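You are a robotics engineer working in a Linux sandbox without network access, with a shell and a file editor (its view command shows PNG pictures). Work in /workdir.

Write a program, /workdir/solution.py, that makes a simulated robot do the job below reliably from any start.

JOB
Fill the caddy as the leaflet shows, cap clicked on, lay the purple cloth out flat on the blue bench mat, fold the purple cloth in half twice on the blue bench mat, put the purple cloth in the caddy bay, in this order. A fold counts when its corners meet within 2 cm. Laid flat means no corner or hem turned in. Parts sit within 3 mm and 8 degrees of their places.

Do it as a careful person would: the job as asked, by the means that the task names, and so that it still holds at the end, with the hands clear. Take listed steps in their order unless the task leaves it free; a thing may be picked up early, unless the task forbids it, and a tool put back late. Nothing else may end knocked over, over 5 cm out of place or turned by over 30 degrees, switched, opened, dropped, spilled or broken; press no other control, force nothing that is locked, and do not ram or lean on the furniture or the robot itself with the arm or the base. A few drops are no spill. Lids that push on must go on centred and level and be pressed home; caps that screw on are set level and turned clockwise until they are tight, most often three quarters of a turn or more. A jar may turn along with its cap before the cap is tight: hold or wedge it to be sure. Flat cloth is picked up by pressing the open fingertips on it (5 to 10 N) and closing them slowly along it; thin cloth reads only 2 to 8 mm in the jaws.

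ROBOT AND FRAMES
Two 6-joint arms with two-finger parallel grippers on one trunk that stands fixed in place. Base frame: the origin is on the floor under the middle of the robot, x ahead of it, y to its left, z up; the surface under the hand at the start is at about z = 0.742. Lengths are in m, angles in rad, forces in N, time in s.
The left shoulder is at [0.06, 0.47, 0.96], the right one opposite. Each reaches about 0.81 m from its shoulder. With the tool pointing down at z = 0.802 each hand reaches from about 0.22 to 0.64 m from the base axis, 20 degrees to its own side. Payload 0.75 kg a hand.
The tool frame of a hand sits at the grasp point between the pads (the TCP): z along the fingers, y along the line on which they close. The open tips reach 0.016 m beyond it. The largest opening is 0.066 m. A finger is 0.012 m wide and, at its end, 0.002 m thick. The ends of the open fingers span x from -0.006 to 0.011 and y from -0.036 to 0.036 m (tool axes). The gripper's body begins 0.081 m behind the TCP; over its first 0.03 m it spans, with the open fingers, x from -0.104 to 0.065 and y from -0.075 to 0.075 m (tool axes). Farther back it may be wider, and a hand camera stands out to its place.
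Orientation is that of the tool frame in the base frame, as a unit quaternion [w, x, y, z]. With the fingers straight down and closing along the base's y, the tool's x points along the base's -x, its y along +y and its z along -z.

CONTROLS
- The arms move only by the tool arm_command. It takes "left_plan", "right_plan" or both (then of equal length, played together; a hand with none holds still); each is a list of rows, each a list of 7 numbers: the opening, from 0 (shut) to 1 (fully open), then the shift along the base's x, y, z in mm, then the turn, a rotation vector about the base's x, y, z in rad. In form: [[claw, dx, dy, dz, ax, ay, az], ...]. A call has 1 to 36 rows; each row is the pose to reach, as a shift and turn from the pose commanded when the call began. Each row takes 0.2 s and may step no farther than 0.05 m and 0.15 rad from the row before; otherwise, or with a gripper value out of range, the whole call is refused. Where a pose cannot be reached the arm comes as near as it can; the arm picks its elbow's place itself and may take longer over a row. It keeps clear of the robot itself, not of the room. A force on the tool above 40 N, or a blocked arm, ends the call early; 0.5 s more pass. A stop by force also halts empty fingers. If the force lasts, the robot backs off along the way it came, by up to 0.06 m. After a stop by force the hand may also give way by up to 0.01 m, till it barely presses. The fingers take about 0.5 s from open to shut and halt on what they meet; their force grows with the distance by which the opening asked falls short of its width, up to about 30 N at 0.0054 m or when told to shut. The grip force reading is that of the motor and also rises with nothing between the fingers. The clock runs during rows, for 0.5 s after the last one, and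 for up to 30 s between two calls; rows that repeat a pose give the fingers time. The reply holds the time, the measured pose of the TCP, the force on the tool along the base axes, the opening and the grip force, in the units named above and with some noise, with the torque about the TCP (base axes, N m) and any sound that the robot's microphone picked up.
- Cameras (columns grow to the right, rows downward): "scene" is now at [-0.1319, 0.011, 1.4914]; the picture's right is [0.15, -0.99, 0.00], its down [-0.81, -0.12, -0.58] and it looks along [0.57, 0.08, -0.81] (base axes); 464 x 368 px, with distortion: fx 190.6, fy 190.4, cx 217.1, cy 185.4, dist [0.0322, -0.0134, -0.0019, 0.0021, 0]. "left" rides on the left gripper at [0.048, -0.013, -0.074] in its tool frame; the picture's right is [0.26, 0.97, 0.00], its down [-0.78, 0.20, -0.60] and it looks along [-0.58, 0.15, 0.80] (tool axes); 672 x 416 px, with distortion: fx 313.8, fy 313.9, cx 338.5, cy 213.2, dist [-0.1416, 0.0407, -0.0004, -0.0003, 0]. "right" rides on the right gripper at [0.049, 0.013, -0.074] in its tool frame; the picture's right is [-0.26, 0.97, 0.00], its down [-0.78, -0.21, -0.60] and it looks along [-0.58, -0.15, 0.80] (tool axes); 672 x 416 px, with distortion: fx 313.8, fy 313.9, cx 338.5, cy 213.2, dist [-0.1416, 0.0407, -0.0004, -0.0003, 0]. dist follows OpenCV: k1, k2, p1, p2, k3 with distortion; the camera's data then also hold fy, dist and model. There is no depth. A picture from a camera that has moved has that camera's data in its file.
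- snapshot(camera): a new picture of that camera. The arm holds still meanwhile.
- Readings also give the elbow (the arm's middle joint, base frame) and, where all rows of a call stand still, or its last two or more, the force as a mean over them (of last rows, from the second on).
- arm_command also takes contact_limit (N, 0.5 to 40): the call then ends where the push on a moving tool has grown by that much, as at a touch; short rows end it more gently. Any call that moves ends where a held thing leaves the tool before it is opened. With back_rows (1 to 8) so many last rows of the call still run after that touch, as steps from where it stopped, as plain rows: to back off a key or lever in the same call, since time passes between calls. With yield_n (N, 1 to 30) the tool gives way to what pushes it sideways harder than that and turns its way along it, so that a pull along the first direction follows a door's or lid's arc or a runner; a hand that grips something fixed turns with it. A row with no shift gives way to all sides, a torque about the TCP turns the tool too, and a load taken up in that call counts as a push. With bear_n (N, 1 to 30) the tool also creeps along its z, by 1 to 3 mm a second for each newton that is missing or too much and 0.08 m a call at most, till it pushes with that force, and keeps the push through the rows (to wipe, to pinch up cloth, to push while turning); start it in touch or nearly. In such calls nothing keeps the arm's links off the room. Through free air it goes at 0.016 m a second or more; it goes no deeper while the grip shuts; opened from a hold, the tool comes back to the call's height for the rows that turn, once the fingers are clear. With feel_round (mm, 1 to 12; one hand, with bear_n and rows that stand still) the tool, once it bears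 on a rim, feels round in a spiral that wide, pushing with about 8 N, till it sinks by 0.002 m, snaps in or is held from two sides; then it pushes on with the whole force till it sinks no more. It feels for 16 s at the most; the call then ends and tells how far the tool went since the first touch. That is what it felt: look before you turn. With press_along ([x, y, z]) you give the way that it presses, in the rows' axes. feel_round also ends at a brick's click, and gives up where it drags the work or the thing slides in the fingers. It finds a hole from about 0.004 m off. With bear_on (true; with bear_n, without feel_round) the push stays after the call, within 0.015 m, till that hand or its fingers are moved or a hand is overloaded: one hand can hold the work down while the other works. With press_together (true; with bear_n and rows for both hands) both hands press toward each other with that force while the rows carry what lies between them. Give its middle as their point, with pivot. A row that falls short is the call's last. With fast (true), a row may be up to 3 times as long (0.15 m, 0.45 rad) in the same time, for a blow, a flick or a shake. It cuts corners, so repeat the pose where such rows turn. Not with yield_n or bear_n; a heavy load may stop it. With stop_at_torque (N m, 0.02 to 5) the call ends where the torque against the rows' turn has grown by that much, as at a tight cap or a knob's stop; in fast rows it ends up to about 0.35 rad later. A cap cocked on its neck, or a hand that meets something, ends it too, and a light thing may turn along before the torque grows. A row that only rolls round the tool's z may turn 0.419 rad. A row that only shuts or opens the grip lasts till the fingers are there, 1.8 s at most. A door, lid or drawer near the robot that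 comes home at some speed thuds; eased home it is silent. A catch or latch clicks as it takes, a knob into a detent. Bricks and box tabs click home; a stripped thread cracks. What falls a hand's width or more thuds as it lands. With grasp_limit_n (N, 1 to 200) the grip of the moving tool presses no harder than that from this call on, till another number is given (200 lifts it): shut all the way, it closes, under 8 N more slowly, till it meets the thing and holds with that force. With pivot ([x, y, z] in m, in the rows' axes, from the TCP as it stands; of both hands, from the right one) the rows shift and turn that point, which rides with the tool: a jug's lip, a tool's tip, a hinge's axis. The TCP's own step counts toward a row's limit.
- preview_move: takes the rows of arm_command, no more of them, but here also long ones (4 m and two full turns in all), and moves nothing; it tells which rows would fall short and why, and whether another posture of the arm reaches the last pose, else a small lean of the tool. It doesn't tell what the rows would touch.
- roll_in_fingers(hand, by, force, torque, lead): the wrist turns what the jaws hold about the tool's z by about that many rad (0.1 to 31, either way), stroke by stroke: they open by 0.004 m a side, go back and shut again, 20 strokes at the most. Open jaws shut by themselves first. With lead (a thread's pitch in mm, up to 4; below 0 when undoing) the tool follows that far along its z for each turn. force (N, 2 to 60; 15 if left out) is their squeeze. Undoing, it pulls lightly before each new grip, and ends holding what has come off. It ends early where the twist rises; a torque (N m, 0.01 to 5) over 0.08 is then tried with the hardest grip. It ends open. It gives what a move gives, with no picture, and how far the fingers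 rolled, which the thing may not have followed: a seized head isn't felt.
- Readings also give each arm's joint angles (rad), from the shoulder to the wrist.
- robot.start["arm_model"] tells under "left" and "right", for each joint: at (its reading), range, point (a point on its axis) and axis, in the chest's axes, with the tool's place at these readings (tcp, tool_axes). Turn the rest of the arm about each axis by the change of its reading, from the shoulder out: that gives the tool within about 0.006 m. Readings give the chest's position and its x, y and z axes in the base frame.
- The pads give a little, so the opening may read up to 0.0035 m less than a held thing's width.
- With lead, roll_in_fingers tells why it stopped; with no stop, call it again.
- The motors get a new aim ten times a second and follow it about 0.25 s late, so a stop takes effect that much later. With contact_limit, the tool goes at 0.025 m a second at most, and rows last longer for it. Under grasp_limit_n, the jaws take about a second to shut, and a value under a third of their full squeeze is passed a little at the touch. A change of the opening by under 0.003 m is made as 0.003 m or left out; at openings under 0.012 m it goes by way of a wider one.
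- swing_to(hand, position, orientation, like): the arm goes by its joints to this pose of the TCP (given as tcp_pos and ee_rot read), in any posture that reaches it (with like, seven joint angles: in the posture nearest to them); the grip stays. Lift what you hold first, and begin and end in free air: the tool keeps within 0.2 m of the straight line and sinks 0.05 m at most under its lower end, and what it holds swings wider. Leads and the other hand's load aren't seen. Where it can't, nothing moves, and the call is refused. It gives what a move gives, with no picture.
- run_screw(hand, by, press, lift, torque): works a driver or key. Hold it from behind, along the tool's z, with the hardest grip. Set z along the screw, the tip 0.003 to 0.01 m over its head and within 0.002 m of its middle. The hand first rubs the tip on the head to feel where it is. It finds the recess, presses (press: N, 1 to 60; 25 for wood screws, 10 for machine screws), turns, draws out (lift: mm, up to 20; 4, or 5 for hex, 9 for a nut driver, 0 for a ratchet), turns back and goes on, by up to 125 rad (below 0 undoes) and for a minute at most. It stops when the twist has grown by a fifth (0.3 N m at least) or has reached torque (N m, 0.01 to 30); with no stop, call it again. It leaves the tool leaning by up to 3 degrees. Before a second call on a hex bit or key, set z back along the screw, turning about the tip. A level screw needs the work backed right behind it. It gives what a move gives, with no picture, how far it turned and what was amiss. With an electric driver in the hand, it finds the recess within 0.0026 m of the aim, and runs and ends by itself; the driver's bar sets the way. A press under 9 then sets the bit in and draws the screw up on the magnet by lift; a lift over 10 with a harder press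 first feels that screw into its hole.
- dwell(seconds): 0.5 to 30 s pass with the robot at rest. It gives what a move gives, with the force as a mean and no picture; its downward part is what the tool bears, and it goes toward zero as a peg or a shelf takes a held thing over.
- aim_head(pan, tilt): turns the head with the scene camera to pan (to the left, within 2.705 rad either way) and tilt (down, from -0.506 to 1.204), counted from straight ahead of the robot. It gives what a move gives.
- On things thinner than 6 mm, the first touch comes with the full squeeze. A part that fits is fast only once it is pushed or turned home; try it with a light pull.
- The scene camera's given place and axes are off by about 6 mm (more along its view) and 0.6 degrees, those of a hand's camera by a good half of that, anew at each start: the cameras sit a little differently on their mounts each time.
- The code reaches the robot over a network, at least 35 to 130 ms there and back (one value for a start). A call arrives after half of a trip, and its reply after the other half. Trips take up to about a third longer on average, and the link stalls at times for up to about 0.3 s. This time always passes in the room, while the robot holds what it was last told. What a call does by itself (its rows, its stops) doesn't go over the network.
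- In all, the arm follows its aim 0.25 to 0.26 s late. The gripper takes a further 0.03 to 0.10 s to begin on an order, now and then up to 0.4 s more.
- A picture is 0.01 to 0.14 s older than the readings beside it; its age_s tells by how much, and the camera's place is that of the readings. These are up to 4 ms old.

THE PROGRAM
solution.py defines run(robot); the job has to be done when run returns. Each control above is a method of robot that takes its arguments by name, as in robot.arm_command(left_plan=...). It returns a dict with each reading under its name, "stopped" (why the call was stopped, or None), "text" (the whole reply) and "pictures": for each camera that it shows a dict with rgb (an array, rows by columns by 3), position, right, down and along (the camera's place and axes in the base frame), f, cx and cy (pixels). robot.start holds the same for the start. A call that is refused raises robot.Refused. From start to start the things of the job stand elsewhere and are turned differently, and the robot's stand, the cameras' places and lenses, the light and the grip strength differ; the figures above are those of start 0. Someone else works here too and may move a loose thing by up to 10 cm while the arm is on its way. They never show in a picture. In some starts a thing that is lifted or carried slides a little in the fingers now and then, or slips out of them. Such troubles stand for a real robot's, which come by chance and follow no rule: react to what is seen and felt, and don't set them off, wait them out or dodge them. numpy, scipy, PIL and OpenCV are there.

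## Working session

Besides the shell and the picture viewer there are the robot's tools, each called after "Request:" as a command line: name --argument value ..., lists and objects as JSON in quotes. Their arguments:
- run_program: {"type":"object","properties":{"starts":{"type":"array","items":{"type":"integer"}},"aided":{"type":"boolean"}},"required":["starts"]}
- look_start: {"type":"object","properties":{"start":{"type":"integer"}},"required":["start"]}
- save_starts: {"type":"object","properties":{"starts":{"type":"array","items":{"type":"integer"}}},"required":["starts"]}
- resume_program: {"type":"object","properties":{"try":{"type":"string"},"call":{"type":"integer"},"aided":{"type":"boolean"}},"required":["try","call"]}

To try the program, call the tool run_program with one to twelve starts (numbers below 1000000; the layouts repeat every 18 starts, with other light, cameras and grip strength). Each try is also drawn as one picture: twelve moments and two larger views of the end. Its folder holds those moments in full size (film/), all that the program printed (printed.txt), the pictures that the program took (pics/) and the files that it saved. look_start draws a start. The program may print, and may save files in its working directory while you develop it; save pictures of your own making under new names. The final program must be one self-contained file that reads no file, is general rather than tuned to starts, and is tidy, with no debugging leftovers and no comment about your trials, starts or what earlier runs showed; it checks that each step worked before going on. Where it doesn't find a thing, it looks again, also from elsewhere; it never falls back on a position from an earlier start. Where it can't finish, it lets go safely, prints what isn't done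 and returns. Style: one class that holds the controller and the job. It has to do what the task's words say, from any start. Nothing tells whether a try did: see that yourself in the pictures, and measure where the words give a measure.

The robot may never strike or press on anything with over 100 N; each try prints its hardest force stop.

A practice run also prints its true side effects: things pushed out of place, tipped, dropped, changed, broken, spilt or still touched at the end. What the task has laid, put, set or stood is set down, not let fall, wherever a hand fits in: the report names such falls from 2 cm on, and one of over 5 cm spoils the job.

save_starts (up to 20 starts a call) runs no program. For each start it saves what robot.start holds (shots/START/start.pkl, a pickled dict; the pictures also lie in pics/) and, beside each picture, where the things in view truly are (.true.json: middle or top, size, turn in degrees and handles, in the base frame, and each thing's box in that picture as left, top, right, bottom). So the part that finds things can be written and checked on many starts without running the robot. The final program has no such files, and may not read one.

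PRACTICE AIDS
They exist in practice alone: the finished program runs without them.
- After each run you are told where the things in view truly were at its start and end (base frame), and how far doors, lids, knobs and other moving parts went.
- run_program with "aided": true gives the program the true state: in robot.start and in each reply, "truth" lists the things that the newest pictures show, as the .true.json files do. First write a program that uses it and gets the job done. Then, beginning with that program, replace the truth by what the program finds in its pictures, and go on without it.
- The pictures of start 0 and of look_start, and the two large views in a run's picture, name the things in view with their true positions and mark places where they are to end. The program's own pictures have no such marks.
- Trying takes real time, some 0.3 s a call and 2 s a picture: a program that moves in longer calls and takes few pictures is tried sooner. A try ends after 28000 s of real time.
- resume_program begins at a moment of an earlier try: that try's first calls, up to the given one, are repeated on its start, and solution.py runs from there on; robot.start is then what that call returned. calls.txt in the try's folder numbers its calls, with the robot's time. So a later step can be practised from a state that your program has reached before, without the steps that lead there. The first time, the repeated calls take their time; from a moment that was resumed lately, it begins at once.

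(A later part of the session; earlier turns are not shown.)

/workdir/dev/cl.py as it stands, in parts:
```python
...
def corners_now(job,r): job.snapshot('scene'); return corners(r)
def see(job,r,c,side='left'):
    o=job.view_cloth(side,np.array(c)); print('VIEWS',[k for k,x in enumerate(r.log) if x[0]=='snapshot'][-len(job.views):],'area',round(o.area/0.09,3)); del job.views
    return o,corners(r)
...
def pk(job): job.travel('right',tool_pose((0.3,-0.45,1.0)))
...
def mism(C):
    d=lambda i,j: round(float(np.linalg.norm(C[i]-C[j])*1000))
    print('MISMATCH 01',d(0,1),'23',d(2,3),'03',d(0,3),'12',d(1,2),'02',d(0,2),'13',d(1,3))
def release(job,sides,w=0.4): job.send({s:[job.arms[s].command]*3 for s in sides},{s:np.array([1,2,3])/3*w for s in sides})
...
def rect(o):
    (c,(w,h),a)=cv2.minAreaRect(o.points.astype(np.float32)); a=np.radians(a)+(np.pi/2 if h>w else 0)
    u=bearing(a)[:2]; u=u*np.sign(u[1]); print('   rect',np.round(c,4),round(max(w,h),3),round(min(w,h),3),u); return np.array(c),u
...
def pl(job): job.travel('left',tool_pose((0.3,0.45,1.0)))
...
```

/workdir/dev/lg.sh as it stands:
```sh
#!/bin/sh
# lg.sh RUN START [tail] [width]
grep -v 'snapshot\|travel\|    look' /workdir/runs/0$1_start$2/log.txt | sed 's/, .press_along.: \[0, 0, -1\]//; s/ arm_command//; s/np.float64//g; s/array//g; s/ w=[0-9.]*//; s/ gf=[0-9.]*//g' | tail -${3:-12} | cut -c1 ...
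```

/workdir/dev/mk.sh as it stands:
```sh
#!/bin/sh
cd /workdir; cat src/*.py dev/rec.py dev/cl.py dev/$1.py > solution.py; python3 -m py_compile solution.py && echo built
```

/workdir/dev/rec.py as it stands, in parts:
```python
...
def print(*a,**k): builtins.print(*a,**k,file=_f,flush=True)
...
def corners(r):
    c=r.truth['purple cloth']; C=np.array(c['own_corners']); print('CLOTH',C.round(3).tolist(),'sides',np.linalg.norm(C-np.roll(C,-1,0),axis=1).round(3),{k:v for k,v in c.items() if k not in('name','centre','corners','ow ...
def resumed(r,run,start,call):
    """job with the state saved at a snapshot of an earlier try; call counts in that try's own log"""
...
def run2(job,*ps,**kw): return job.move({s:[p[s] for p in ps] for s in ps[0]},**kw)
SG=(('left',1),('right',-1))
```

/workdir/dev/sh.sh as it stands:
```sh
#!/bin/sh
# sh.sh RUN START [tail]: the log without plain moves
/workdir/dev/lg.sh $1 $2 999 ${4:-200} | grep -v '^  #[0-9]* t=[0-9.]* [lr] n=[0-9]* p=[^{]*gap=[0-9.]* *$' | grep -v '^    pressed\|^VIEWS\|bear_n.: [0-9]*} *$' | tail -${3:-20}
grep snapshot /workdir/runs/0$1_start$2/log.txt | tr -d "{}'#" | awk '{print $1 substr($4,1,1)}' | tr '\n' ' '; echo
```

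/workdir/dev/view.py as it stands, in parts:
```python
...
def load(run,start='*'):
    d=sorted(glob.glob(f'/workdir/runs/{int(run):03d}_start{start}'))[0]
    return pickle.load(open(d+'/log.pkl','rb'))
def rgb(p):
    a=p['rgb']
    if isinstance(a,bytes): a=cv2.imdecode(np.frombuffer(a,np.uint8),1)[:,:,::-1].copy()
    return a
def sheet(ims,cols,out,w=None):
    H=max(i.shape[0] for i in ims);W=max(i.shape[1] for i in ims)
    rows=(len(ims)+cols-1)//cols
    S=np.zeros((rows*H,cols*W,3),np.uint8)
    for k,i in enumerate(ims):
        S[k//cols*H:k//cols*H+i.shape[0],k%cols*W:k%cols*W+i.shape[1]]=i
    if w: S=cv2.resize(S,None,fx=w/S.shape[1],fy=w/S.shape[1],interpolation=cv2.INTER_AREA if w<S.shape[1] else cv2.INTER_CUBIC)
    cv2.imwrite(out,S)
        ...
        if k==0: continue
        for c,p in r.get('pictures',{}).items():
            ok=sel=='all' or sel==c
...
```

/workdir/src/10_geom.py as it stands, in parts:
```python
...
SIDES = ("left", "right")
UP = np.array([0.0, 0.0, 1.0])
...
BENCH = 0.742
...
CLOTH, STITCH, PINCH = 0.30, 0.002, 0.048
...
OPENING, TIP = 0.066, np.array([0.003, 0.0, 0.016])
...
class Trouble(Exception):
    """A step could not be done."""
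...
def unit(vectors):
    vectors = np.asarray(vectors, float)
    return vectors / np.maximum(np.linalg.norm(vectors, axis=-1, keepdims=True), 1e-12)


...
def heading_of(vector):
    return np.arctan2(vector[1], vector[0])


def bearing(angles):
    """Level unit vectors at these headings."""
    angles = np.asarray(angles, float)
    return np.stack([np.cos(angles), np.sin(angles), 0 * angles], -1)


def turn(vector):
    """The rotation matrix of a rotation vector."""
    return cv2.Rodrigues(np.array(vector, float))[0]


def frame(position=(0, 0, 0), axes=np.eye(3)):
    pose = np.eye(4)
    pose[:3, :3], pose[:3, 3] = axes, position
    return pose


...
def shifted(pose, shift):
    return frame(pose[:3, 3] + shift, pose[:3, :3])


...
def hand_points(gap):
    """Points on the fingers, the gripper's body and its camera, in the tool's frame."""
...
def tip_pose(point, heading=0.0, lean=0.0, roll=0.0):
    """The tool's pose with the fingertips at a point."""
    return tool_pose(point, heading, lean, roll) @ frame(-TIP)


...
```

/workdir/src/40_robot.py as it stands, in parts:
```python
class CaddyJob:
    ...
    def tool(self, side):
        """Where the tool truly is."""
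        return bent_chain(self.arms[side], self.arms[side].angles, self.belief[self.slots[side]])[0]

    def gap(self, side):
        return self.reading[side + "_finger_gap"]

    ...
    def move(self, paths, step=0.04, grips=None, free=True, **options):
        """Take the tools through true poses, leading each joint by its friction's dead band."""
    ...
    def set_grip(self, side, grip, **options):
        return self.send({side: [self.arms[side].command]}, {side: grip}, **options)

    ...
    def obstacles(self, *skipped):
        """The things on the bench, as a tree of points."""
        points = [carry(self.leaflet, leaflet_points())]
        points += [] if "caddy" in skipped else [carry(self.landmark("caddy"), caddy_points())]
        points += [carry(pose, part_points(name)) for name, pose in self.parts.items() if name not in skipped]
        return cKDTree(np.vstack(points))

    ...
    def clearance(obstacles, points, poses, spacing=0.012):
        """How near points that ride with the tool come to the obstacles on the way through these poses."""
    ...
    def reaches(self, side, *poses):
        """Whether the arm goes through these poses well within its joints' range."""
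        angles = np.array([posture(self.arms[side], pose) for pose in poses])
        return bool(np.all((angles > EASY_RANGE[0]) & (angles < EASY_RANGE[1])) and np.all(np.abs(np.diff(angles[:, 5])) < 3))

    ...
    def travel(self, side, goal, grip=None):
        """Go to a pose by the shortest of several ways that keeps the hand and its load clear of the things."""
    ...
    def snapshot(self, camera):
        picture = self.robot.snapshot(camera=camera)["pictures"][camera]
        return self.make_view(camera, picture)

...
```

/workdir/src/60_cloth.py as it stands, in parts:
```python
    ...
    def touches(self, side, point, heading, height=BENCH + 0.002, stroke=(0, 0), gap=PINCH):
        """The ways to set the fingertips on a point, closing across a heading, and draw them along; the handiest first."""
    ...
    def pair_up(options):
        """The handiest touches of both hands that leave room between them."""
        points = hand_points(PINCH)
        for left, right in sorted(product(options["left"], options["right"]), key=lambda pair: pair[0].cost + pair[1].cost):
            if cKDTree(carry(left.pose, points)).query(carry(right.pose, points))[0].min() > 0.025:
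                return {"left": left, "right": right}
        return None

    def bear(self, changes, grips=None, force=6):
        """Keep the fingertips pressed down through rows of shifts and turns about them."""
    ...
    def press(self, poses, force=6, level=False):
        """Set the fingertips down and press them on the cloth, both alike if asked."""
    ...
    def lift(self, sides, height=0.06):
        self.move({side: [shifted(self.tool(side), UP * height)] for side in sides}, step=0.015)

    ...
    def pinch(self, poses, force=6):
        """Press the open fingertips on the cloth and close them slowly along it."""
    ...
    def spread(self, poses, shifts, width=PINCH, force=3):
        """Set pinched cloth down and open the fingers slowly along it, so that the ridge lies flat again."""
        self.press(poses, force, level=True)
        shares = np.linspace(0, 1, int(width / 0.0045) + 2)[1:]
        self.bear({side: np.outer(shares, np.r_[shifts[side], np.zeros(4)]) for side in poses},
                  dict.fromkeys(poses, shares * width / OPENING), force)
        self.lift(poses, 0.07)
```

View /workdir/pics/a.png

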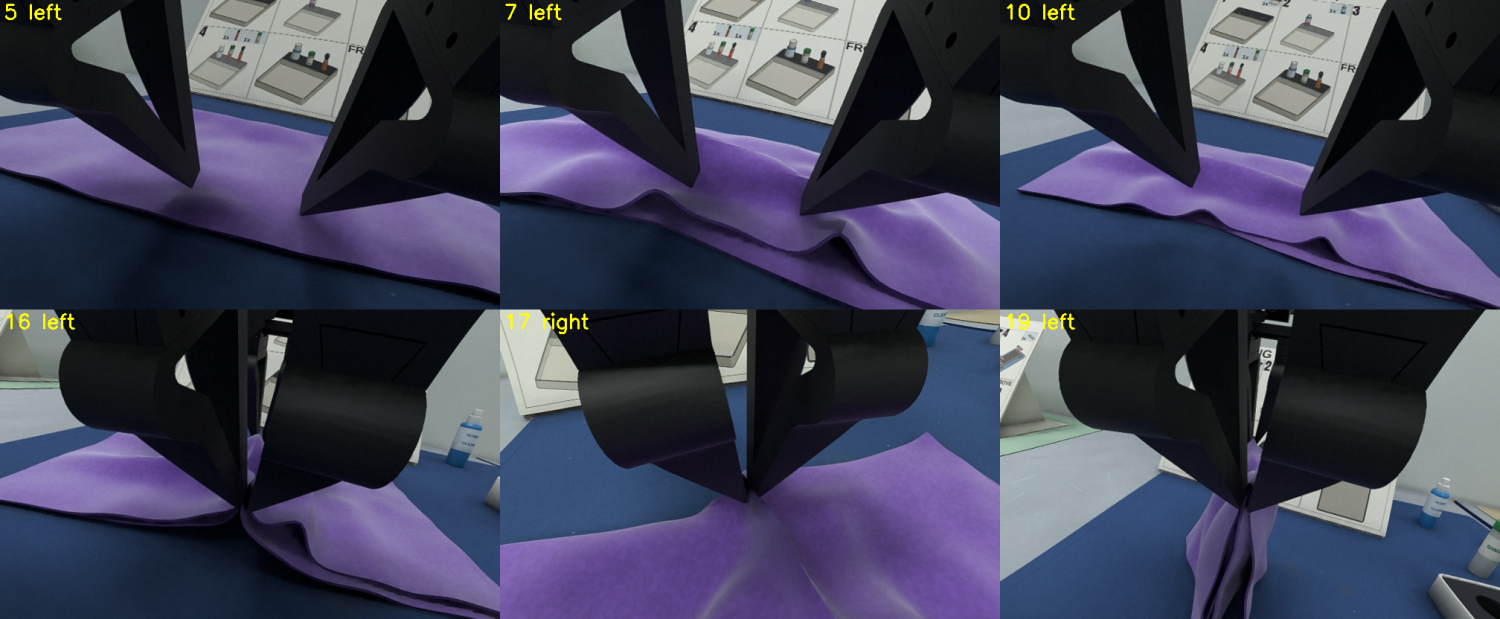

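```bash
cd /workdir; cat >> dev/cl.py <<'E'
def hold_pose(point,heading,flip,lean,tilt):
    return frame(point,turn(UP*heading)@turn((tilt,0,0)))@tip_pose((0,0,0),0,lean,flip*np.pi)
def hold_opts(job,s,point,heading,flip,lean=0.2,tilt=0.0,obstacles=None,n=25):
    O=[(abs(l-lean)+1.5*abs(t-tilt),l,t) for l in np.arange(-0.6,0.75,0.1) for t in np.arange(-0.7,0.75,0.1)]; out=[]; pts=hand_points(0.01)
    for c,l,t in sorted(O):
        pose=hold_pose(point,heading,flip,l,t)
        if job.reaches(s,pose) and job.clearance(obstacles,pts,[shifted(pose,UP*0.01)])>0.012:
            out.append(SimpleNamespace(cost=c,pose=pose,lean=l,tilt=t))
            if len(out)>=n: break
    return out
def two(job,flips,c,yaw,half,z,lean=0.2,tilt=0.0):
    """yaw: from the left tips to the right tips; tilt>0: fingers point to the left of yaw"""
    ob=job.obstacles(); d=bearing(yaw)*half; c=np.r_[c,BENCH+z]
    T=job.pair_up({'left':hold_opts(job,'left',c-d,yaw,flips['left'],lean,tilt,ob),'right':hold_opts(job,'right',c+d,yaw+np.pi,flips['right'],lean,-tilt,ob)})
    if T is None: raise Trouble(f'no pair {c} {yaw}')
    print('   two',c.round(3),round(yaw,2),[(round(t.lean,1),round(t.tilt,1)) for t in T.values()])
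    return {s:t.pose for s,t in T.items()}
def tips(job,s): return (job.tool(s)@frame(TIP))[:3,3]
E
cat > dev/e15.py <<'E'
def main(r):
    job=resumed(r,33,1,19); F={'left':0,'right':1}
    half=np.linalg.norm(tips(job,'left')-tips(job,'right'))/2+0.004; print('half',half)
    Y=-1.2; d=bearing(Y+np.pi/2)[:2]; a=np.array([0.29,-0.03])
    W=[two(job,F,(0.37,0),-0.4,half,0.16,0.3),two(job,F,(0.33,-0.01),-0.8,half,0.16,0.3),two(job,F,a,Y,half,0.16,0.3),two(job,F,a+0.02*d,Y,half,0.125,0.3),two(job,F,a+0.12*d,Y,half,0.04,0.3,-0.3),two(job,F,a+0.16*d,Y,half,0.018,0.3,-0.3)]
    run2(job,*W[:3],step=0.02); mism(corners_now(job,r))
    run2(job,*W[3:],step=0.015); mism(corners_now(job,r))
    release(job,SIDES); job.lift(SIDES,0.07); pl(job)
    o,C=see(job,r,(0.38,0),'right'); mism(C)
E
dev/mk.sh e15
```

```text
built
```

Request:
resume_program --try "033_start1" --call 125 --aided true

```text
start 1: the program ran to its end; ended at 287 s after 11 calls; force stops 0; side effects: none; picture: runs/034_start1/film.png
truly, at the start (base frame, m): screen cleaner bottle middle [0.648, -0.327, 0.791], turned -80.0 degrees; swab tube middle [0.531, -0.343, 0.784], turned -100.0 degrees; dust brush middle [0.499, -0.453, 0.793], turned -108.0 degrees; spray cap middle [0.611, -0.434, 0.756], turned 99.0 degrees; purple cloth middle [0.441, 0.315, 0.755], its own corners [[0.45, 0.382, 0.748], [0.411, 0.316, 0.741], [0.44, 0.197, 0.741], [0.53, 0.372, 0.741]], 24% lying open; blue bench mat top [0.455, -0.15, 0.742], turned -90.0 degrees; caddy bay top [0.301, -0.335, 0.746], turned -90.0 degrees; cleaning caddy middle [0.335, -0.335, 0.757], turned -90.0 degrees; slim battery middle [0.53, -0.665, 0.756], turned -90.0 degrees
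truly, at the end (base frame, m): screen cleaner bottle middle [0.648, -0.327, 0.791], turned -80.0 degrees; swab tube middle [0.531, -0.343, 0.784], turned -100.0 degrees; dust brush middle [0.499, -0.453, 0.793], turned -108.0 degrees; spray cap middle [0.611, -0.434, 0.756], turned 99.0 degrees; purple cloth middle [0.375, 0.002, 0.755], its own corners [[0.301, 0.021, 0.743], [0.287, 0.038, 0.754], [0.282, 0.047, 0.746], [0.301, 0.024, 0.743]], 24% lying open; blue bench mat top [0.455, -0.15, 0.742], turned -90.0 degrees; caddy bay top [0.301, -0.335, 0.746], turned -90.0 degrees; red scrap tray middle [0.38, 0.57, 0.754], turned -90.0 degrees; leaflet middle [0.69, -0.021, 0.875], turned -98.0 degrees; cleaning caddy middle [0.335, -0.335, 0.757], turned -90.0 degrees; grey bumper middle [0.314, 0.795, 0.771], turned -90.0 degrees; phone bezel middle [0.38, 0.795, 0.77], turned -90.0 degrees; cracked display middle [0.38, 0.795, 0.768], turned -90.0 degrees; rugged phone body middle [0.38, 0.795, 0.763], turned -90.0 degrees; orange bumper middle [0.446, 0.795, 0.771], turned -90.0 degrees
```

```bash
cd /workdir; dev/sh.sh 34 1
```

```text
half 0.05908333485883867
   two [0.37  0.    0.902] -0.4 [((0.4), (-0.0)), ((0.3), (-0.2))]
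   two [ 0.33  -0.01   0.902] -0.8 [((0.4), (-0.0)), ((0.3), (-0.0))]
   two [ 0.29  -0.03   0.902] -1.2 [((0.4), (-0.0)), ((0.3), (-0.0))]
   two [ 0.309 -0.023  0.867] -1.2 [((0.4), (-0.0)), ((0.3), (-0.0))]
   two [0.402 0.013 0.782] -1.2 [((0.4), (-0.3)), ((0.4), (0.3))]
   two [0.439 0.028 0.76 ] -1.2 [((0.4), (-0.3)), ((0.3), (0.1))]
CLOTH [[0.286, 0.011, 0.775], [0.245, 0.01, 0.783], [0.265, 0.033, 0.773], [0.286, 0.019, 0.762]] sides [0.042 0.032 0.028 0.015] {'top_z': 0.928, 'lies_open': 0.1}
MISMATCH 01 42 23 28 03 15 12 32 02 30 13 47
CLOTH [[0.302, 0.021, 0.743], [0.289, 0.037, 0.755], [0.283, 0.047, 0.748], [0.301, 0.024, 0.743]] sides [0.024 0.014 0.03  0.003] {'top_z': 0.773, 'lies_open': 0.23}
MISMATCH 01 24 23 30 03 3 12 14 02 33 13 21
CLOTH [[0.301, 0.021, 0.743], [0.287, 0.038, 0.754], [0.282, 0.047, 0.746], [0.301, 0.024, 0.743]] sides [0.025 0.013 0.03  0.003] {'top_z': 0.776, 'lies_open': 0.24}
MISMATCH 01 25 23 30 03 3 12 13 02 32 13 23
2s 4s 9r 11r 
```

```bash
cd /workdir; cat > dev/v3.py <<'E'
"""zoom on the purple: v3.py RUN:START k,k,k [cols] [size]  (several RUN:START:k,k specs also work)"""
from view import *
ims=[]; specs=[a for a in sys.argv[1:] if ':' in a]; rest=[a for a in sys.argv[1:] if ':' not in a]; S=int(rest[1]) if len(rest)>1 else 420
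for sp in specs:
    run,st,ks=sp.split(':'); log=load(run,st)
    for k in map(int,ks.split(',')):
        c,p=next(iter(log[k][2]['pictures'].items())); im=rgb(p)[:,:,::-1].copy()
        if c!='scene': im=cv2.rotate(im,cv2.ROTATE_180)
        f=im.astype(int); m=cv2.erode(((f[...,0]>f[...,1]*1.4)&(f[...,2]>f[...,1]*1.15)&(f[...,0]>50)).astype(np.uint8),np.ones((3,3)))
        y,x=np.nonzero(m) if m.any() else (np.array([0,400]),np.array([100,500])); h=max(np.ptp(x),np.ptp(y))*0.58+6; cx,cy=(x.min()+x.max())/2,(y.min()+y.max())/2
        im=cv2.warpAffine(im,np.array([[S/2/h,0,S/2-cx*S/2/h],[0,S/2/h,S/2-cy*S/2/h]]),(S,S),flags=cv2.INTER_CUBIC)
        im=np.clip(im*1.3,0,255).astype(np.uint8); cv2.putText(im,f'{st}:{k}{c[0]}',(5,20),0,0.6,(0,255,255),2); ims.append(im)
sheet(ims,int(rest[0]) if rest else len(ims),'/workdir/pics/a.png')
E
cd dev; python3 v3.py 34:1:9,11
```

```text
(no output)
```

View /workdir/pics/a.png

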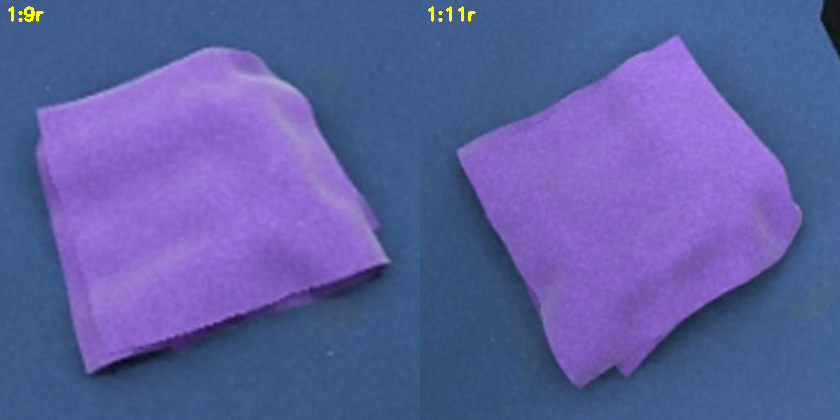

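```bash
cd /workdir; cat >> dev/cl.py <<'E'
def lay2(job,r,F,half,a=(0.29,-0.03),Y=-1.2,via=(-0.4,-0.8),look=True):
    d=bearing(Y+np.pi/2)[:2]; a=np.array(a); c=(tips(job,'left')+tips(job,'right'))[:2]/2
    W=[two(job,F,c+(a-c)*(i+1)/(len(via)+1),y,half,0.16,0.3) for i,y in enumerate(via)]+[two(job,F,a,Y,half,0.16,0.3)]
    run2(job,*W,step=0.02); mism(corners_now(job,r))
    run2(job,two(job,F,a+0.02*d,Y,half,0.125,0.3),two(job,F,a+0.12*d,Y,half,0.04,0.3,-0.3),two(job,F,a+0.16*d,Y,half,0.018,0.3,-0.3),step=0.015)
    release(job,SIDES); job.lift(SIDES,0.07); pl(job)
    o,C=see(job,r,a+0.08*d,'right'); mism(C)
E
sed -i "s/    print('   two'/    #print('   two'/" dev/cl.py
cat > dev/e15.py <<'E'
def main(r):
    job=resumed(r,28,1,5); pk(job); s='left'
    O={'left':job.touches('left',np.array([0.317,-0.003]),0.0),'right':job.touches('right',np.array([0.441,-0.003]),0.0)}
    T=job.pair_up(O); print('   pair',[(t.point,round(t.heading,2),t.flip,round(t.lean,1),round(t.cost,2)) for t in T.values()]); job.T=T
    for h in SIDES: job.travel(h,shifted(T[h].pose,UP*0.05),grip=PINCH/OPENING)
    job.pinch({h:T[h].pose for h in SIDES}); job.snapshot('left')
    half=np.linalg.norm(tips(job,'left')-tips(job,'right'))/2+0.003; print('half',half)
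    job.lift(SIDES,0.125); job.snapshot('left'); mism(corners(r))
    lay2(job,r,{'left':0,'right':1},half)
E
dev/mk.sh e15
```

```text
built
```

Request:
resume_program --try "028_start1" --call 106 --aided true

```text
start 1: the program ran to its end; ended at 282 s after 20 calls; force stops 0; side effects: none; picture: runs/035_start1/film.png
truly, at the start (base frame, m): screen cleaner bottle middle [0.648, -0.327, 0.791], turned -80.0 degrees; swab tube middle [0.531, -0.343, 0.784], turned -100.0 degrees; dust brush middle [0.499, -0.453, 0.793], turned -108.0 degrees; spray cap middle [0.611, -0.434, 0.756], turned 99.0 degrees; purple cloth middle [0.441, 0.315, 0.755], its own corners [[0.45, 0.382, 0.748], [0.411, 0.316, 0.741], [0.44, 0.197, 0.741], [0.53, 0.372, 0.741]], 24% lying open; blue bench mat top [0.455, -0.15, 0.742], turned -90.0 degrees; caddy bay top [0.301, -0.335, 0.746], turned -90.0 degrees; cleaning caddy middle [0.335, -0.335, 0.757], turned -90.0 degrees; slim battery middle [0.53, -0.665, 0.756], turned -90.0 degrees
truly, at the end (base frame, m): screen cleaner bottle middle [0.648, -0.327, 0.791], turned -80.0 degrees; swab tube middle [0.531, -0.343, 0.784], turned -100.0 degrees; dust brush middle [0.499, -0.453, 0.793], turned -108.0 degrees; spray cap middle [0.611, -0.434, 0.756], turned 99.0 degrees; purple cloth middle [0.378, -0.017, 0.755], its own corners [[0.29, 0.063, 0.744], [0.285, 0.043, 0.745], [0.39, -0.068, 0.743], [0.369, 0.006, 0.743]], 31% lying open; blue bench mat top [0.455, -0.15, 0.742], turned -90.0 degrees; caddy bay top [0.301, -0.335, 0.746], turned -90.0 degrees; red scrap tray middle [0.38, 0.57, 0.754], turned -90.0 degrees; cleaning caddy middle [0.335, -0.335, 0.757], turned -90.0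 degrees; leaflet middle [0.69, -0.021, 0.875], turned -98.0 degrees; grey bumper middle [0.314, 0.795, 0.771], turned -90.0 degrees; phone bezel middle [0.38, 0.795, 0.77], turned -90.0 degrees; cracked display middle [0.38, 0.795, 0.768], turned -90.0 degrees; rugged phone body middle [0.38, 0.795, 0.763], turned -90.0 degrees; orange bumper middle [0.446, 0.795, 0.771], turned -90.0 degrees
```

```bash
cd /workdir; dev/sh.sh 35 1; grep pressed runs/035_start1/log.txt
```

```text
   pair [(([ 0.317, -0.003,  0.744]), 0.0, 0, (0.6), (0.77)), (([ 0.441, -0.003,  0.744]), 0.0, 0, (0.2), (0.25))]
    pinched [(([  0.6,  -5.1,   3.2, -16.8,  -9.1,  -5. ]), 0.0022), (([  1.9,  -0.2,  -2.3,   5.1, -16.2,   0.3]), 0.008)]
half 0.06459569767804625
CLOTH [[0.291, -0.001, 0.754], [0.312, -0.025, 0.755], [0.391, -0.077, 0.743], [0.367, 0.069, 0.743]] sides [0.032 0.095 0.148 0.104] {'top_z': 0.898, 'lies_open': 0.17}
MISMATCH 01 32 23 148 03 104 12 95 02 126 13 110
CLOTH [[0.257, 0.048, 0.779], [0.246, 0.031, 0.778], [0.391, -0.079, 0.749], [0.371, 0.007, 0.743]] sides [0.02  0.184 0.088 0.126] {'top_z': 0.92, 'lies_open': 0.16}
MISMATCH 01 20 23 88 03 126 12 184 02 187 13 132
CLOTH [[0.29, 0.063, 0.744], [0.285, 0.043, 0.745], [0.39, -0.068, 0.743], [0.369, 0.006, 0.743]] sides [0.021 0.153 0.077 0.097] {'top_z': 0.786, 'lies_open': 0.31}
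MISMATCH 01 21 23 77 03 97 12 153 02 165 13 92
8l 10l 12s 18r 20r 
    pressed [array([  0.5,  -0.9,   3.2,  -3.2, -12.1,  -2.6]), array([  0.6,  -0. ,  -2.2,   6.5, -11.9,   3.1])]
```

```bash
cd /workdir; cat > dev/e15.py <<'E'
def main(r):
    job=resumed(r,30,1,7)
    job.travel('left',tip_pose((0.27,-0.003,BENCH+0.04),0.0,0.6),grip=1.0); job.snapshot('left')
    for i in range(4):
        job.lift(['right'],0.022); job.snapshot('left'); print(tips(job,'right')); mism(corners(r))
E
dev/mk.sh e15
```

```text
built
```

Request:
resume_program --try "030_start1" --call 113 --aided true

```text
start 1: the program ran to its end; ended at 256 s after 10 calls; force stops 0; side effects: cc cloth is still touched; picture: runs/036_start1/film.png
truly, at the start (base frame, m): screen cleaner bottle middle [0.648, -0.327, 0.791], turned -80.0 degrees; swab tube middle [0.531, -0.343, 0.784], turned -100.0 degrees; dust brush middle [0.499, -0.453, 0.793], turned -108.0 degrees; spray cap middle [0.611, -0.434, 0.756], turned 99.0 degrees; purple cloth middle [0.441, 0.315, 0.755], its own corners [[0.45, 0.382, 0.748], [0.411, 0.316, 0.741], [0.44, 0.197, 0.741], [0.53, 0.372, 0.741]], 24% lying open; blue bench mat top [0.455, -0.15, 0.742], turned -90.0 degrees; caddy bay top [0.301, -0.335, 0.746], turned -90.0 degrees; cleaning caddy middle [0.335, -0.335, 0.757], turned -90.0 degrees; slim battery middle [0.53, -0.665, 0.756], turned -90.0 degrees
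truly, at the end (base frame, m): screen cleaner bottle middle [0.648, -0.327, 0.791], turned -80.0 degrees; swab tube middle [0.531, -0.343, 0.784], turned -100.0 degrees; spray cap middle [0.611, -0.434, 0.756], turned 99.0 degrees; purple cloth middle [0.402, -0.009, 0.777], its own corners [[0.358, 0.107, 0.745], [0.355, -0.118, 0.745], [0.363, -0.132, 0.743], [0.354, 0.111, 0.743]], 32% lying open; blue bench mat top [0.455, -0.15, 0.742], turned -90.0 degrees; caddy bay top [0.301, -0.335, 0.746], turned -90.0 degrees; leaflet middle [0.69, -0.021, 0.875], turned -98.0 degrees; cleaning caddy middle [0.335, -0.335, 0.757], turned -90.0 degrees
```

```bash
cd /workdir; dev/sh.sh 36 1;  python3 dev/view.py 36:1 4-10 2 1200
```

```text
  #1 t=249.7 l n=15 p=[0.2657, 0.032, 0.8022] F=[0.1, 5.5, 5.0] gap=0.0656  left hand out of reach, approached as far as the arm can: row 13 (row 13: the arm would meet the robot's body; short by 0.01
[ 0.4433 -0.0034  0.7731]
CLOTH [[0.322, 0.135, 0.745], [0.319, -0.138, 0.747], [0.324, -0.153, 0.743], [0.318, 0.138, 0.743]] sides [0.273 0.016 0.291 0.005] {'top_z': 0.791, 'lies_open': 0.46}
MISMATCH 01 273 23 291 03 5 12 16 02 288 13 276
[ 0.4436 -0.0031  0.7934]
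CLOTH [[0.33, 0.131, 0.745], [0.326, -0.135, 0.747], [0.331, -0.15, 0.743], [0.325, 0.134, 0.743]] sides [0.266 0.016 0.284 0.006] {'top_z': 0.81, 'lies_open': 0.43}
MISMATCH 01 266 23 284 03 6 12 16 02 281 13 269
[ 0.4448 -0.0017  0.816 ]
CLOTH [[0.342, 0.122, 0.745], [0.34, -0.127, 0.747], [0.346, -0.142, 0.743], [0.337, 0.125, 0.743]] sides [0.249 0.017 0.267 0.006] {'top_z': 0.832, 'lies_open': 0.39}
MISMATCH 01 249 23 267 03 6 12 17 02 264 13 252
[ 0.4451 -0.0016  0.84  ]
CLOTH [[0.358, 0.107, 0.745], [0.355, -0.118, 0.745], [0.363, -0.132, 0.743], [0.354, 0.111, 0.743]] sides [0.225 0.016 0.243 0.006] {'top_z': 0.856, 'lies_open': 0.32}
MISMATCH 01 225 23 243 03 6 12 16 02 239 13 229
2l 4l 6l 8l 10l 
```

View /workdir/pics/a.png

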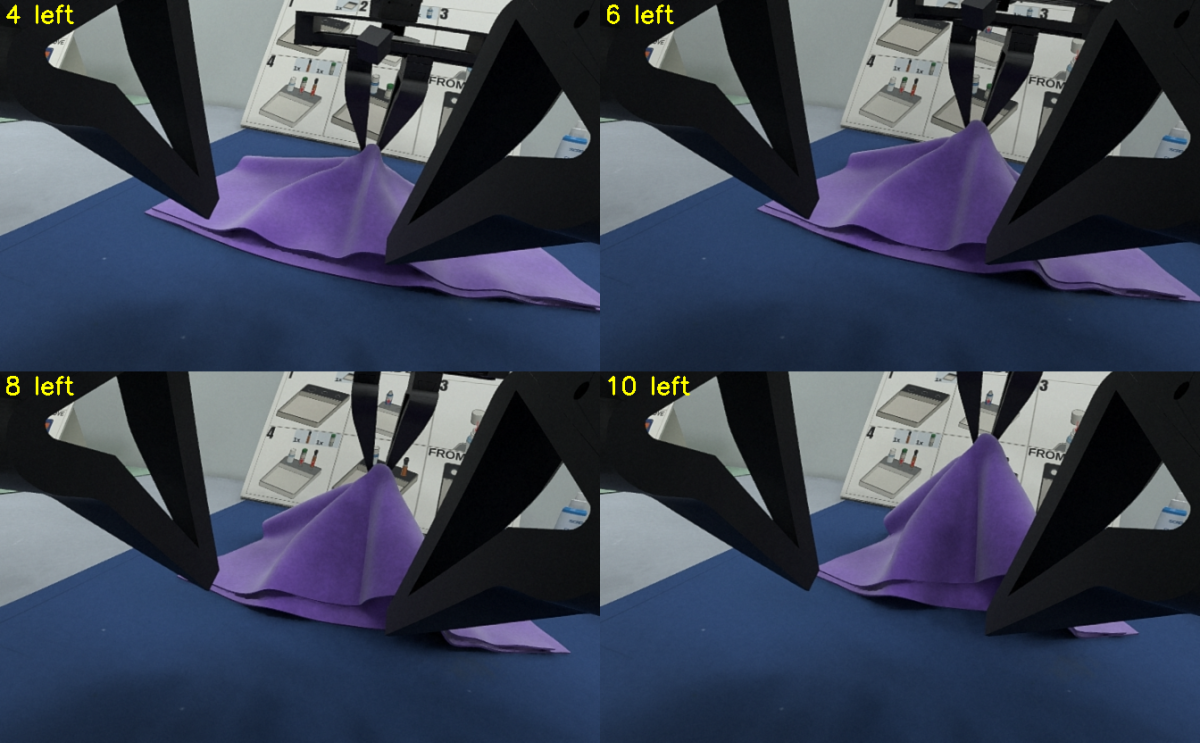

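```bash
cd /workdir; cat > dev/e16.py <<'E'
def main(r):
    job=resumed(r,26,1,11); K={'left':(0,3),'right':(1,2)}
    def truth():
        job.snapshot('scene'); return np.array(r.truth['purple cloth']['own_corners'])
    def asym(C): return np.array([(np.linalg.norm(C[K[s][1]]-tips(job,s))-np.linalg.norm(C[K[s][0]]-tips(job,s)))/2*1000 for s in SIDES])
    def span(C): return np.array([sum(np.linalg.norm(C[k]-tips(job,s)) for k in K[s])*1000 for s in SIDES])
    for i,force in enumerate((6,10,6,10,6,10)):
        C=truth()
        T=job.pair_up({s:job.touches(s,(C[K[s][0],:2]+C[K[s][1],:2])/2+(0.003+0.002*(i-2),-sg*0.014),-sg*np.pi/2) for s,sg in SG}); P={s:T[s].pose for s in SIDES}
        if i==0:
            for s in SIDES[::-1]: job.travel(s,shifted(P[s],UP*0.05),grip=PINCH/OPENING)
        job.move({s:[shifted(P[s],UP*0.006)] for s in SIDES},step=0.015); ah=asym(C)
        job.press(P,force,level=True); C1=truth(); a0=asym(C1); s0=span(C1)
        grips={s:np.r_[np.linspace(job.gap(s)/OPENING,0,12)[1:],0] for s in SIDES}
        job.bear({s:np.zeros((12,6)) for s in SIDES},grips,force); job.set_grip('left',0.0); C2=truth(); a1=asym(C2)
        job.lift(SIDES,0.04); C3=truth(); a2=asym(C3)
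        print('RES',force,'hover',ah.round(1),'press',a0.round(1),'closed',a1.round(1),'lifted',a2.round(1),'taken',(s0-span(C2)).round(0),(s0-span(C3)).round(0),[job.gap(s) for s in SIDES])
        job.spread(P,{s:(0,0) for s in SIDES},force=6)
    corners(r)
E
dev/mk.sh e16
```

```text
built
```

Request:
resume_program --try "026_start1" --call 76 --aided true

```text
start 1: the program ran to its end; ended at 313 s after 88 calls; force stops 0; side effects: none; picture: runs/037_start1/film.png
truly, at the start (base frame, m): screen cleaner bottle middle [0.648, -0.327, 0.791], turned -80.0 degrees; swab tube middle [0.531, -0.343, 0.784], turned -100.0 degrees; dust brush middle [0.499, -0.453, 0.793], turned -108.0 degrees; spray cap middle [0.611, -0.434, 0.756], turned 99.0 degrees; purple cloth middle [0.441, 0.315, 0.755], its own corners [[0.45, 0.382, 0.748], [0.411, 0.316, 0.741], [0.44, 0.197, 0.741], [0.53, 0.372, 0.741]], 24% lying open; blue bench mat top [0.455, -0.15, 0.742], turned -90.0 degrees; caddy bay top [0.301, -0.335, 0.746], turned -90.0 degrees; cleaning caddy middle [0.335, -0.335, 0.757], turned -90.0 degrees; slim battery middle [0.53, -0.665, 0.756], turned -90.0 degrees
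truly, at the end (base frame, m): screen cleaner bottle middle [0.648, -0.327, 0.791], turned -80.0 degrees; dust brush middle [0.499, -0.453, 0.793], turned -108.0 degrees; purple cloth middle [0.351, -0.012, 0.748], its own corners [[0.27, 0.154, 0.743], [0.226, -0.136, 0.745], [0.435, -0.17, 0.743], [0.465, 0.116, 0.743]], 72% lying open; blue bench mat top [0.455, -0.15, 0.742], turned -90.0 degrees; caddy bay top [0.301, -0.335, 0.746], turned -90.0 degrees; cleaning caddy middle [0.335, -0.335, 0.757], turned -90.0 degrees; leaflet middle [0.69, -0.021, 0.875], turned -98.0 degrees; red scrap tray middle [0.38, 0.57, 0.754], turned -90.0 degrees
```

```bash
cd /workdir; grep 'RES\|CLOTH\|Error' runs/037_start1/log.txt
```

```text
RES 6 hover [0.7 1.5] press [2.5 1.2] closed [8.3 0.3] lifted [11.4 -1.3] taken [26. 24.] [34. 36.] [0.0029, 0.0027]
RES 10 hover [-0.2  0.5] press [-3.1 -1.4] closed [  1.8 -10.1] lifted [ 0.  -8.4] taken [1. 4.] [4. 5.] [0.0033, 0.0024]
RES 6 hover [-3.5 -1.9] press [-6.6 -3. ] closed [-6.6 -2.1] lifted [-6.4 -2.2] taken [-10. -12.] [ -9. -12.] [0.0015, 0.0023]
RES 10 hover [-4.1 -3.5] press [-6.5 -5.9] closed [-3.2 -1.4] lifted [-2.1 -1.7] taken [-1.  7.] [3. 9.] [0.0027, 0.0027]
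RES 6 hover [-7.5 -3.2] press [-9.7 -4.6] closed [-13.2  -4. ] lifted [-11.1  -2.1] taken [ 5. -5.] [11.  0.] [0.0027, 0.0024]
RES 10 hover [-9.4 -5.2] press [-12.4  -8.3] closed [-14.  -7.] lifted [-11.1  -6.9] taken [-7. -5.] [ 0. -1.] [0.0026, 0.0024]
CLOTH [[0.27, 0.154, 0.743], [0.226, -0.136, 0.745], [0.435, -0.17, 0.743], [0.465, 0.116, 0.743]] sides [0.293 0.212 0.288 0.199] {'top_z': 0.771, 'lies_open': 0.72}
```

```bash
cd /workdir; cat > dev/e16.py <<'E'
OFF={'left':0.0,'right':-0.004}; FORCE=6
def main(r):
    job=resumed(r,26,1,11); K={'left':(0,3),'right':(1,2)}
    def truth():
        job.snapshot('scene'); return np.array(r.truth['purple cloth']['own_corners'])+(0.003,-0.001,0)
    def asym(C): return np.array([(np.linalg.norm(C[K[s][1]]-tips(job,s))-np.linalg.norm(C[K[s][0]]-tips(job,s)))/2*1000 for s in SIDES])
    def span(C): return np.array([sum(np.linalg.norm(C[k]-tips(job,s)) for k in K[s])*1000 for s in SIDES])
    C=truth(); force=FORCE
    T=job.pair_up({s:job.touches(s,(C[K[s][0],:2]+C[K[s][1],:2])/2+(OFF[s],-sg*0.014),-sg*np.pi/2) for s,sg in SG}); P={s:T[s].pose for s in SIDES}
    for s in SIDES[::-1]: job.travel(s,shifted(P[s],UP*0.05),grip=PINCH/OPENING)
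    job.press(P,force,level=True); C1=truth(); a0=asym(C1); s0=span(C1); tr=[]
    for k in range(4):
        grips={s:np.linspace(0.048-0.012*k,0.036-0.012*k,4)[1:]/OPENING for s in SIDES}
        job.bear({s:np.zeros((3,6)) for s in SIDES},grips,force); C2=truth(); tr.append(asym(C2)); tr.append(s0-span(C2))
    job.set_grip('left',0.0)
    job.lift(SIDES,0.04); C3=truth(); a2=asym(C3)
    for s in SIDES: job.snapshot(s)
    job.lift(SIDES,0.12); C4=truth()
    print('RES',force,'press',a0.round(1),'closing',np.array(tr[::2]).T.round(1).tolist(),'taken',np.array(tr[1::2]).T.round(0).tolist(),'lifted',a2.round(1),'hung',asym(C4).round(1),(s0-span(C4)).round(0),[job.gap(s) for s in SIDES])
E
dev/mk.sh e16
```

```text
built
```

Request:
resume_program --try "026_start1" --call 76 --aided true

```text
start 1: the program ran to its end; ended at 192 s after 21 calls; force stops 0; side effects: cc cloth is still touched; picture: runs/038_start1/film.png
truly, at the start (base frame, m): screen cleaner bottle middle [0.648, -0.327, 0.791], turned -80.0 degrees; swab tube middle [0.531, -0.343, 0.784], turned -100.0 degrees; dust brush middle [0.499, -0.453, 0.793], turned -108.0 degrees; spray cap middle [0.611, -0.434, 0.756], turned 99.0 degrees; purple cloth middle [0.441, 0.315, 0.755], its own corners [[0.45, 0.382, 0.748], [0.411, 0.316, 0.741], [0.44, 0.197, 0.741], [0.53, 0.372, 0.741]], 24% lying open; blue bench mat top [0.455, -0.15, 0.742], turned -90.0 degrees; caddy bay top [0.301, -0.335, 0.746], turned -90.0 degrees; cleaning caddy middle [0.335, -0.335, 0.757], turned -90.0 degrees; slim battery middle [0.53, -0.665, 0.756], turned -90.0 degrees
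truly, at the end (base frame, m): swab tube middle [0.531, -0.343, 0.784], turned -100.0 degrees; dust brush middle [0.499, -0.453, 0.793], turned -108.0 degrees; spray cap middle [0.611, -0.434, 0.756], turned 99.0 degrees; purple cloth middle [0.335, -0.007, 0.826], its own corners [[0.33, 0.144, 0.76], [0.312, -0.142, 0.761], [0.335, -0.155, 0.761], [0.339, 0.139, 0.761]], 10% lying open; blue bench mat top [0.455, -0.15, 0.742], turned -90.0 degrees; caddy bay top [0.301, -0.335, 0.746], turned -90.0 degrees; cleaning caddy middle [0.335, -0.335, 0.757], turned -90.0 degrees; leaflet middle [0.69, -0.021, 0.875], turned -98.0 degrees
```

```bash
cd /workdir; sed -i "1s/.*/OFF={'left':0.004,'right':0.0}; FORCE=10/" dev/e16.py; dev/mk.sh e16
```

```text
built
```

Request:
resume_program --try "026_start1" --call 76 --aided true

```text
start 1: the program ran to its end; ended at 188 s after 21 calls; force stops 0; side effects: cc cloth is still touched; picture: runs/039_start1/film.png
truly, at the start (base frame, m): screen cleaner bottle middle [0.648, -0.327, 0.791], turned -80.0 degrees; swab tube middle [0.531, -0.343, 0.784], turned -100.0 degrees; dust brush middle [0.499, -0.453, 0.793], turned -108.0 degrees; spray cap middle [0.611, -0.434, 0.756], turned 99.0 degrees; purple cloth middle [0.441, 0.315, 0.755], its own corners [[0.45, 0.382, 0.748], [0.411, 0.316, 0.741], [0.44, 0.197, 0.741], [0.53, 0.372, 0.741]], 24% lying open; blue bench mat top [0.455, -0.15, 0.742], turned -90.0 degrees; caddy bay top [0.301, -0.335, 0.746], turned -90.0 degrees; cleaning caddy middle [0.335, -0.335, 0.757], turned -90.0 degrees; slim battery middle [0.53, -0.665, 0.756], turned -90.0 degrees
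truly, at the end (base frame, m): swab tube middle [0.531, -0.343, 0.784], turned -100.0 degrees; dust brush middle [0.499, -0.453, 0.793], turned -108.0 degrees; spray cap middle [0.611, -0.434, 0.756], turned 99.0 degrees; purple cloth middle [0.342, -0.007, 0.832], its own corners [[0.348, 0.141, 0.767], [0.322, -0.144, 0.769], [0.343, -0.155, 0.769], [0.352, 0.138, 0.768]], 10% lying open; blue bench mat top [0.455, -0.15, 0.742], turned -90.0 degrees; caddy bay top [0.301, -0.335, 0.746], turned -90.0 degrees; cleaning caddy middle [0.335, -0.335, 0.757], turned -90.0 degrees; leaflet middle [0.69, -0.021, 0.875], turned -98.0 degrees
```

```bash
cd /workdir; grep -h 'RES\|CLOTH\|Error' runs/03[89]_start1/log.txt; grep snapshot runs/038_start1/log.txt | tr -d "{}'#" | awk '{print $1 substr($4,1,1)}' | tr '\n' ' '
```

```text
RES 6 press [-0.4  3.9] closing [[0.9, 0.8, 0.0, -0.2], [4.5, 4.6, 5.5, 3.6]] taken [[13.0, 24.0, 33.0, 35.0], [11.0, 23.0, 33.0, 34.0]] lifted [-0.3  1.7] hung [-1.  0.] [32. 29.] [0.0026, 0.0024]
RES 10 press [-3.1  0.6] closing [[-2.3, -2.6, -1.5, -2.3], [1.1, -0.8, 3.6, 5.0]] taken [[8.0, 24.0, 32.0, 32.0], [8.0, 25.0, 30.0, 32.0]] lifted [-0.8  1.5] hung [-0.6  0.3] [32. 28.] [0.0024, 0.0024]
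1s 6s 8s 10s 12s 14s 17s 18l 19r 21s 
```

```bash
cd /workdir; cat >> dev/cl.py <<'E'
def laydown(job,F,half,end,Y,lean,length=0.13,via=2,tilt=-0.3,h=0.018):
    d=bearing(Y+np.pi/2)[:2]; end=np.array(end); a=end-(length+0.03)*d
    l,rr=tips(job,'left'),tips(job,'right'); c=(l+rr)[:2]/2; y0=heading_of(rr-l); H=length+0.03
    W=[two(job,F,c+(a-c)*i/via,y0+(Y-y0)*i/via,half,H,lean) for i in range(via+1)]
    run2(job,*W,step=0.02); mism(corners_now(job,job.robot))
    run2(job,two(job,F,a+0.02*d,Y,half,length-0.005,lean),two(job,F,end-0.04*d,Y,half,0.04,lean,tilt),two(job,F,end,Y,half,h,lean,tilt),step=0.015)
    release(job,SIDES); job.lift(SIDES,0.07)
def quad(o):
    """corners of a folded sheet: near-left, near-right, far-right, far-left"""
    c,u=rect(o); v=np.array([u[1],-u[0]]); P=o.points-c
    return np.array([o.points[np.argmax(P@(a*v+b*u))] for a,b in((-1,1),(-1,-1),(1,-1),(1,1))]),c,u,v
E
cat > dev/e17.py <<'E'
def main(r):
    job=resumed(r,38,1,21); half=np.linalg.norm(tips(job,'left')-tips(job,'right'))/2; print(half)
    laydown(job,{'left':0,'right':0},half,(0.425,-0.025),-np.pi/2-0.4,0.1); pl(job)
    o,C=see(job,r,(0.36,0),'right'); mism(C)
    Q,c,u,v=quad(o); print(Q)
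    M=(Q[2]+Q[3])/2; N=(Q[0]+Q[1])/2; M=M+v*(((o.points-M)@v)[np.abs((o.points-M)@u)<0.03].max()); v=unit(M-N)
    O={'left':job.touches('left',N+v*0.03,heading_of(v)),'right':job.touches('right',M-v*0.014,heading_of(-v))}
    T=job.pair_up(O); print('   pair',[(t.point,round(t.heading,2),t.flip,round(t.lean,1),round(t.cost,2)) for t in T.values()]); job.T=T; job.u,job.v,job.N=u,v,N
    job.travel('right',shifted(T['right'].pose,UP*0.05),grip=PINCH/OPENING)
    job.pinch({'right':T['right'].pose}); job.lift(['right'],0.025)
    job.travel('left',shifted(T['left'].pose,UP*0.045-np.r_[v,0]*0.02),grip=PINCH/OPENING); job.snapshot('left'); mism(corners(r)); print(tips(job,'right'))
E
dev/mk.sh e17
```

```text
built
```

Request:
resume_program --try "038_start1" --call 97 --aided true

```text
start 1: the program ran to its end; ended at 237 s after 19 calls; force stops 0; side effects: cc cloth is still touched; picture: runs/040_start1/film.png
truly, at the start (base frame, m): screen cleaner bottle middle [0.648, -0.327, 0.791], turned -80.0 degrees; swab tube middle [0.531, -0.343, 0.784], turned -100.0 degrees; dust brush middle [0.499, -0.453, 0.793], turned -108.0 degrees; spray cap middle [0.611, -0.434, 0.756], turned 99.0 degrees; purple cloth middle [0.441, 0.315, 0.755], its own corners [[0.45, 0.382, 0.748], [0.411, 0.316, 0.741], [0.44, 0.197, 0.741], [0.53, 0.372, 0.741]], 24% lying open; blue bench mat top [0.455, -0.15, 0.742], turned -90.0 degrees; caddy bay top [0.301, -0.335, 0.746], turned -90.0 degrees; cleaning caddy middle [0.335, -0.335, 0.757], turned -90.0 degrees; slim battery middle [0.53, -0.665, 0.756], turned -90.0 degrees
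truly, at the end (base frame, m): screen cleaner bottle middle [0.648, -0.327, 0.791], turned -80.0 degrees; swab tube middle [0.531, -0.343, 0.784], turned -100.0 degrees; purple cloth middle [0.372, -0.007, 0.754], its own corners [[0.366, 0.143, 0.745], [0.268, -0.104, 0.747], [0.265, -0.117, 0.743], [0.365, 0.149, 0.743]], 46% lying open; blue bench mat top [0.455, -0.15, 0.742], turned -90.0 degrees; caddy bay top [0.301, -0.335, 0.746], turned -90.0 degrees; leaflet middle [0.69, -0.021, 0.875], turned -98.0 degrees; cleaning caddy middle [0.335, -0.335, 0.757], turned -90.0 degrees
```

```bash
cd /workdir; dev/sh.sh 40 1; python3 dev/view.py 40:1 left,right 3 1500
```

```text
0.12875277178974817
CLOTH [[0.32, 0.179, 0.773], [0.205, -0.083, 0.769], [0.216, -0.101, 0.771], [0.332, 0.169, 0.773]] sides [0.286 0.021 0.294 0.016] {'top_z': 0.919, 'lies_open': 0.11}
MISMATCH 01 286 23 294 03 16 12 21 02 299 13 282
CLOTH [[0.354, 0.164, 0.744], [0.24, -0.106, 0.746], [0.241, -0.116, 0.743], [0.354, 0.159, 0.743]] sides [0.293 0.01  0.297 0.005] {'top_z': 0.755, 'lies_open': 0.51}
MISMATCH 01 293 23 297 03 5 12 10 02 302 13 288
   rect [ 0.3644 -0.0026] 0.305 0.155 [0.3975 0.9176]
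[[ 0.356   0.165 ]
 [ 0.2445 -0.1146]
 [ 0.3756 -0.1682]
 [ 0.4915  0.1012]]
   pair [(([0.3277, 0.0131, 0.744 ]), (-0.41), 0, (0.6), (0.75)), (([ 0.4193, -0.0272,  0.744 ]), (2.73), 1, (0.2), (0.48))]
    pinched [(([ 1.9, -1.1, -1.5, -3.6,  5.4, -6.3]), 0.002)]
CLOTH [[0.366, 0.143, 0.745], [0.268, -0.104, 0.747], [0.265, -0.117, 0.743], [0.365, 0.149, 0.743]] sides [0.266 0.014 0.284 0.006] {'top_z': 0.804, 'lies_open': 0.46}
MISMATCH 01 266 23 284 03 6 12 14 02 279 13 271
[ 0.4238 -0.0264  0.7854]
2s 8r 10r 19l Traceback (most recent call last):
  File "/workdir/dev/view.py", line 35, in <module>
    sheet(ims,cols,'/workdir/pics/a.png',w)
    ~~~~~^^^^^^^^^^^^^^^^^^^^^^^^^^^^^^^^^^
  File "/workdir/dev/view.py", line 10, in sheet
    H=max(i.shape[0] for i in ims);W=max(i.shape[1] for i in ims)
ValueError: max() iterable argument is empty
```

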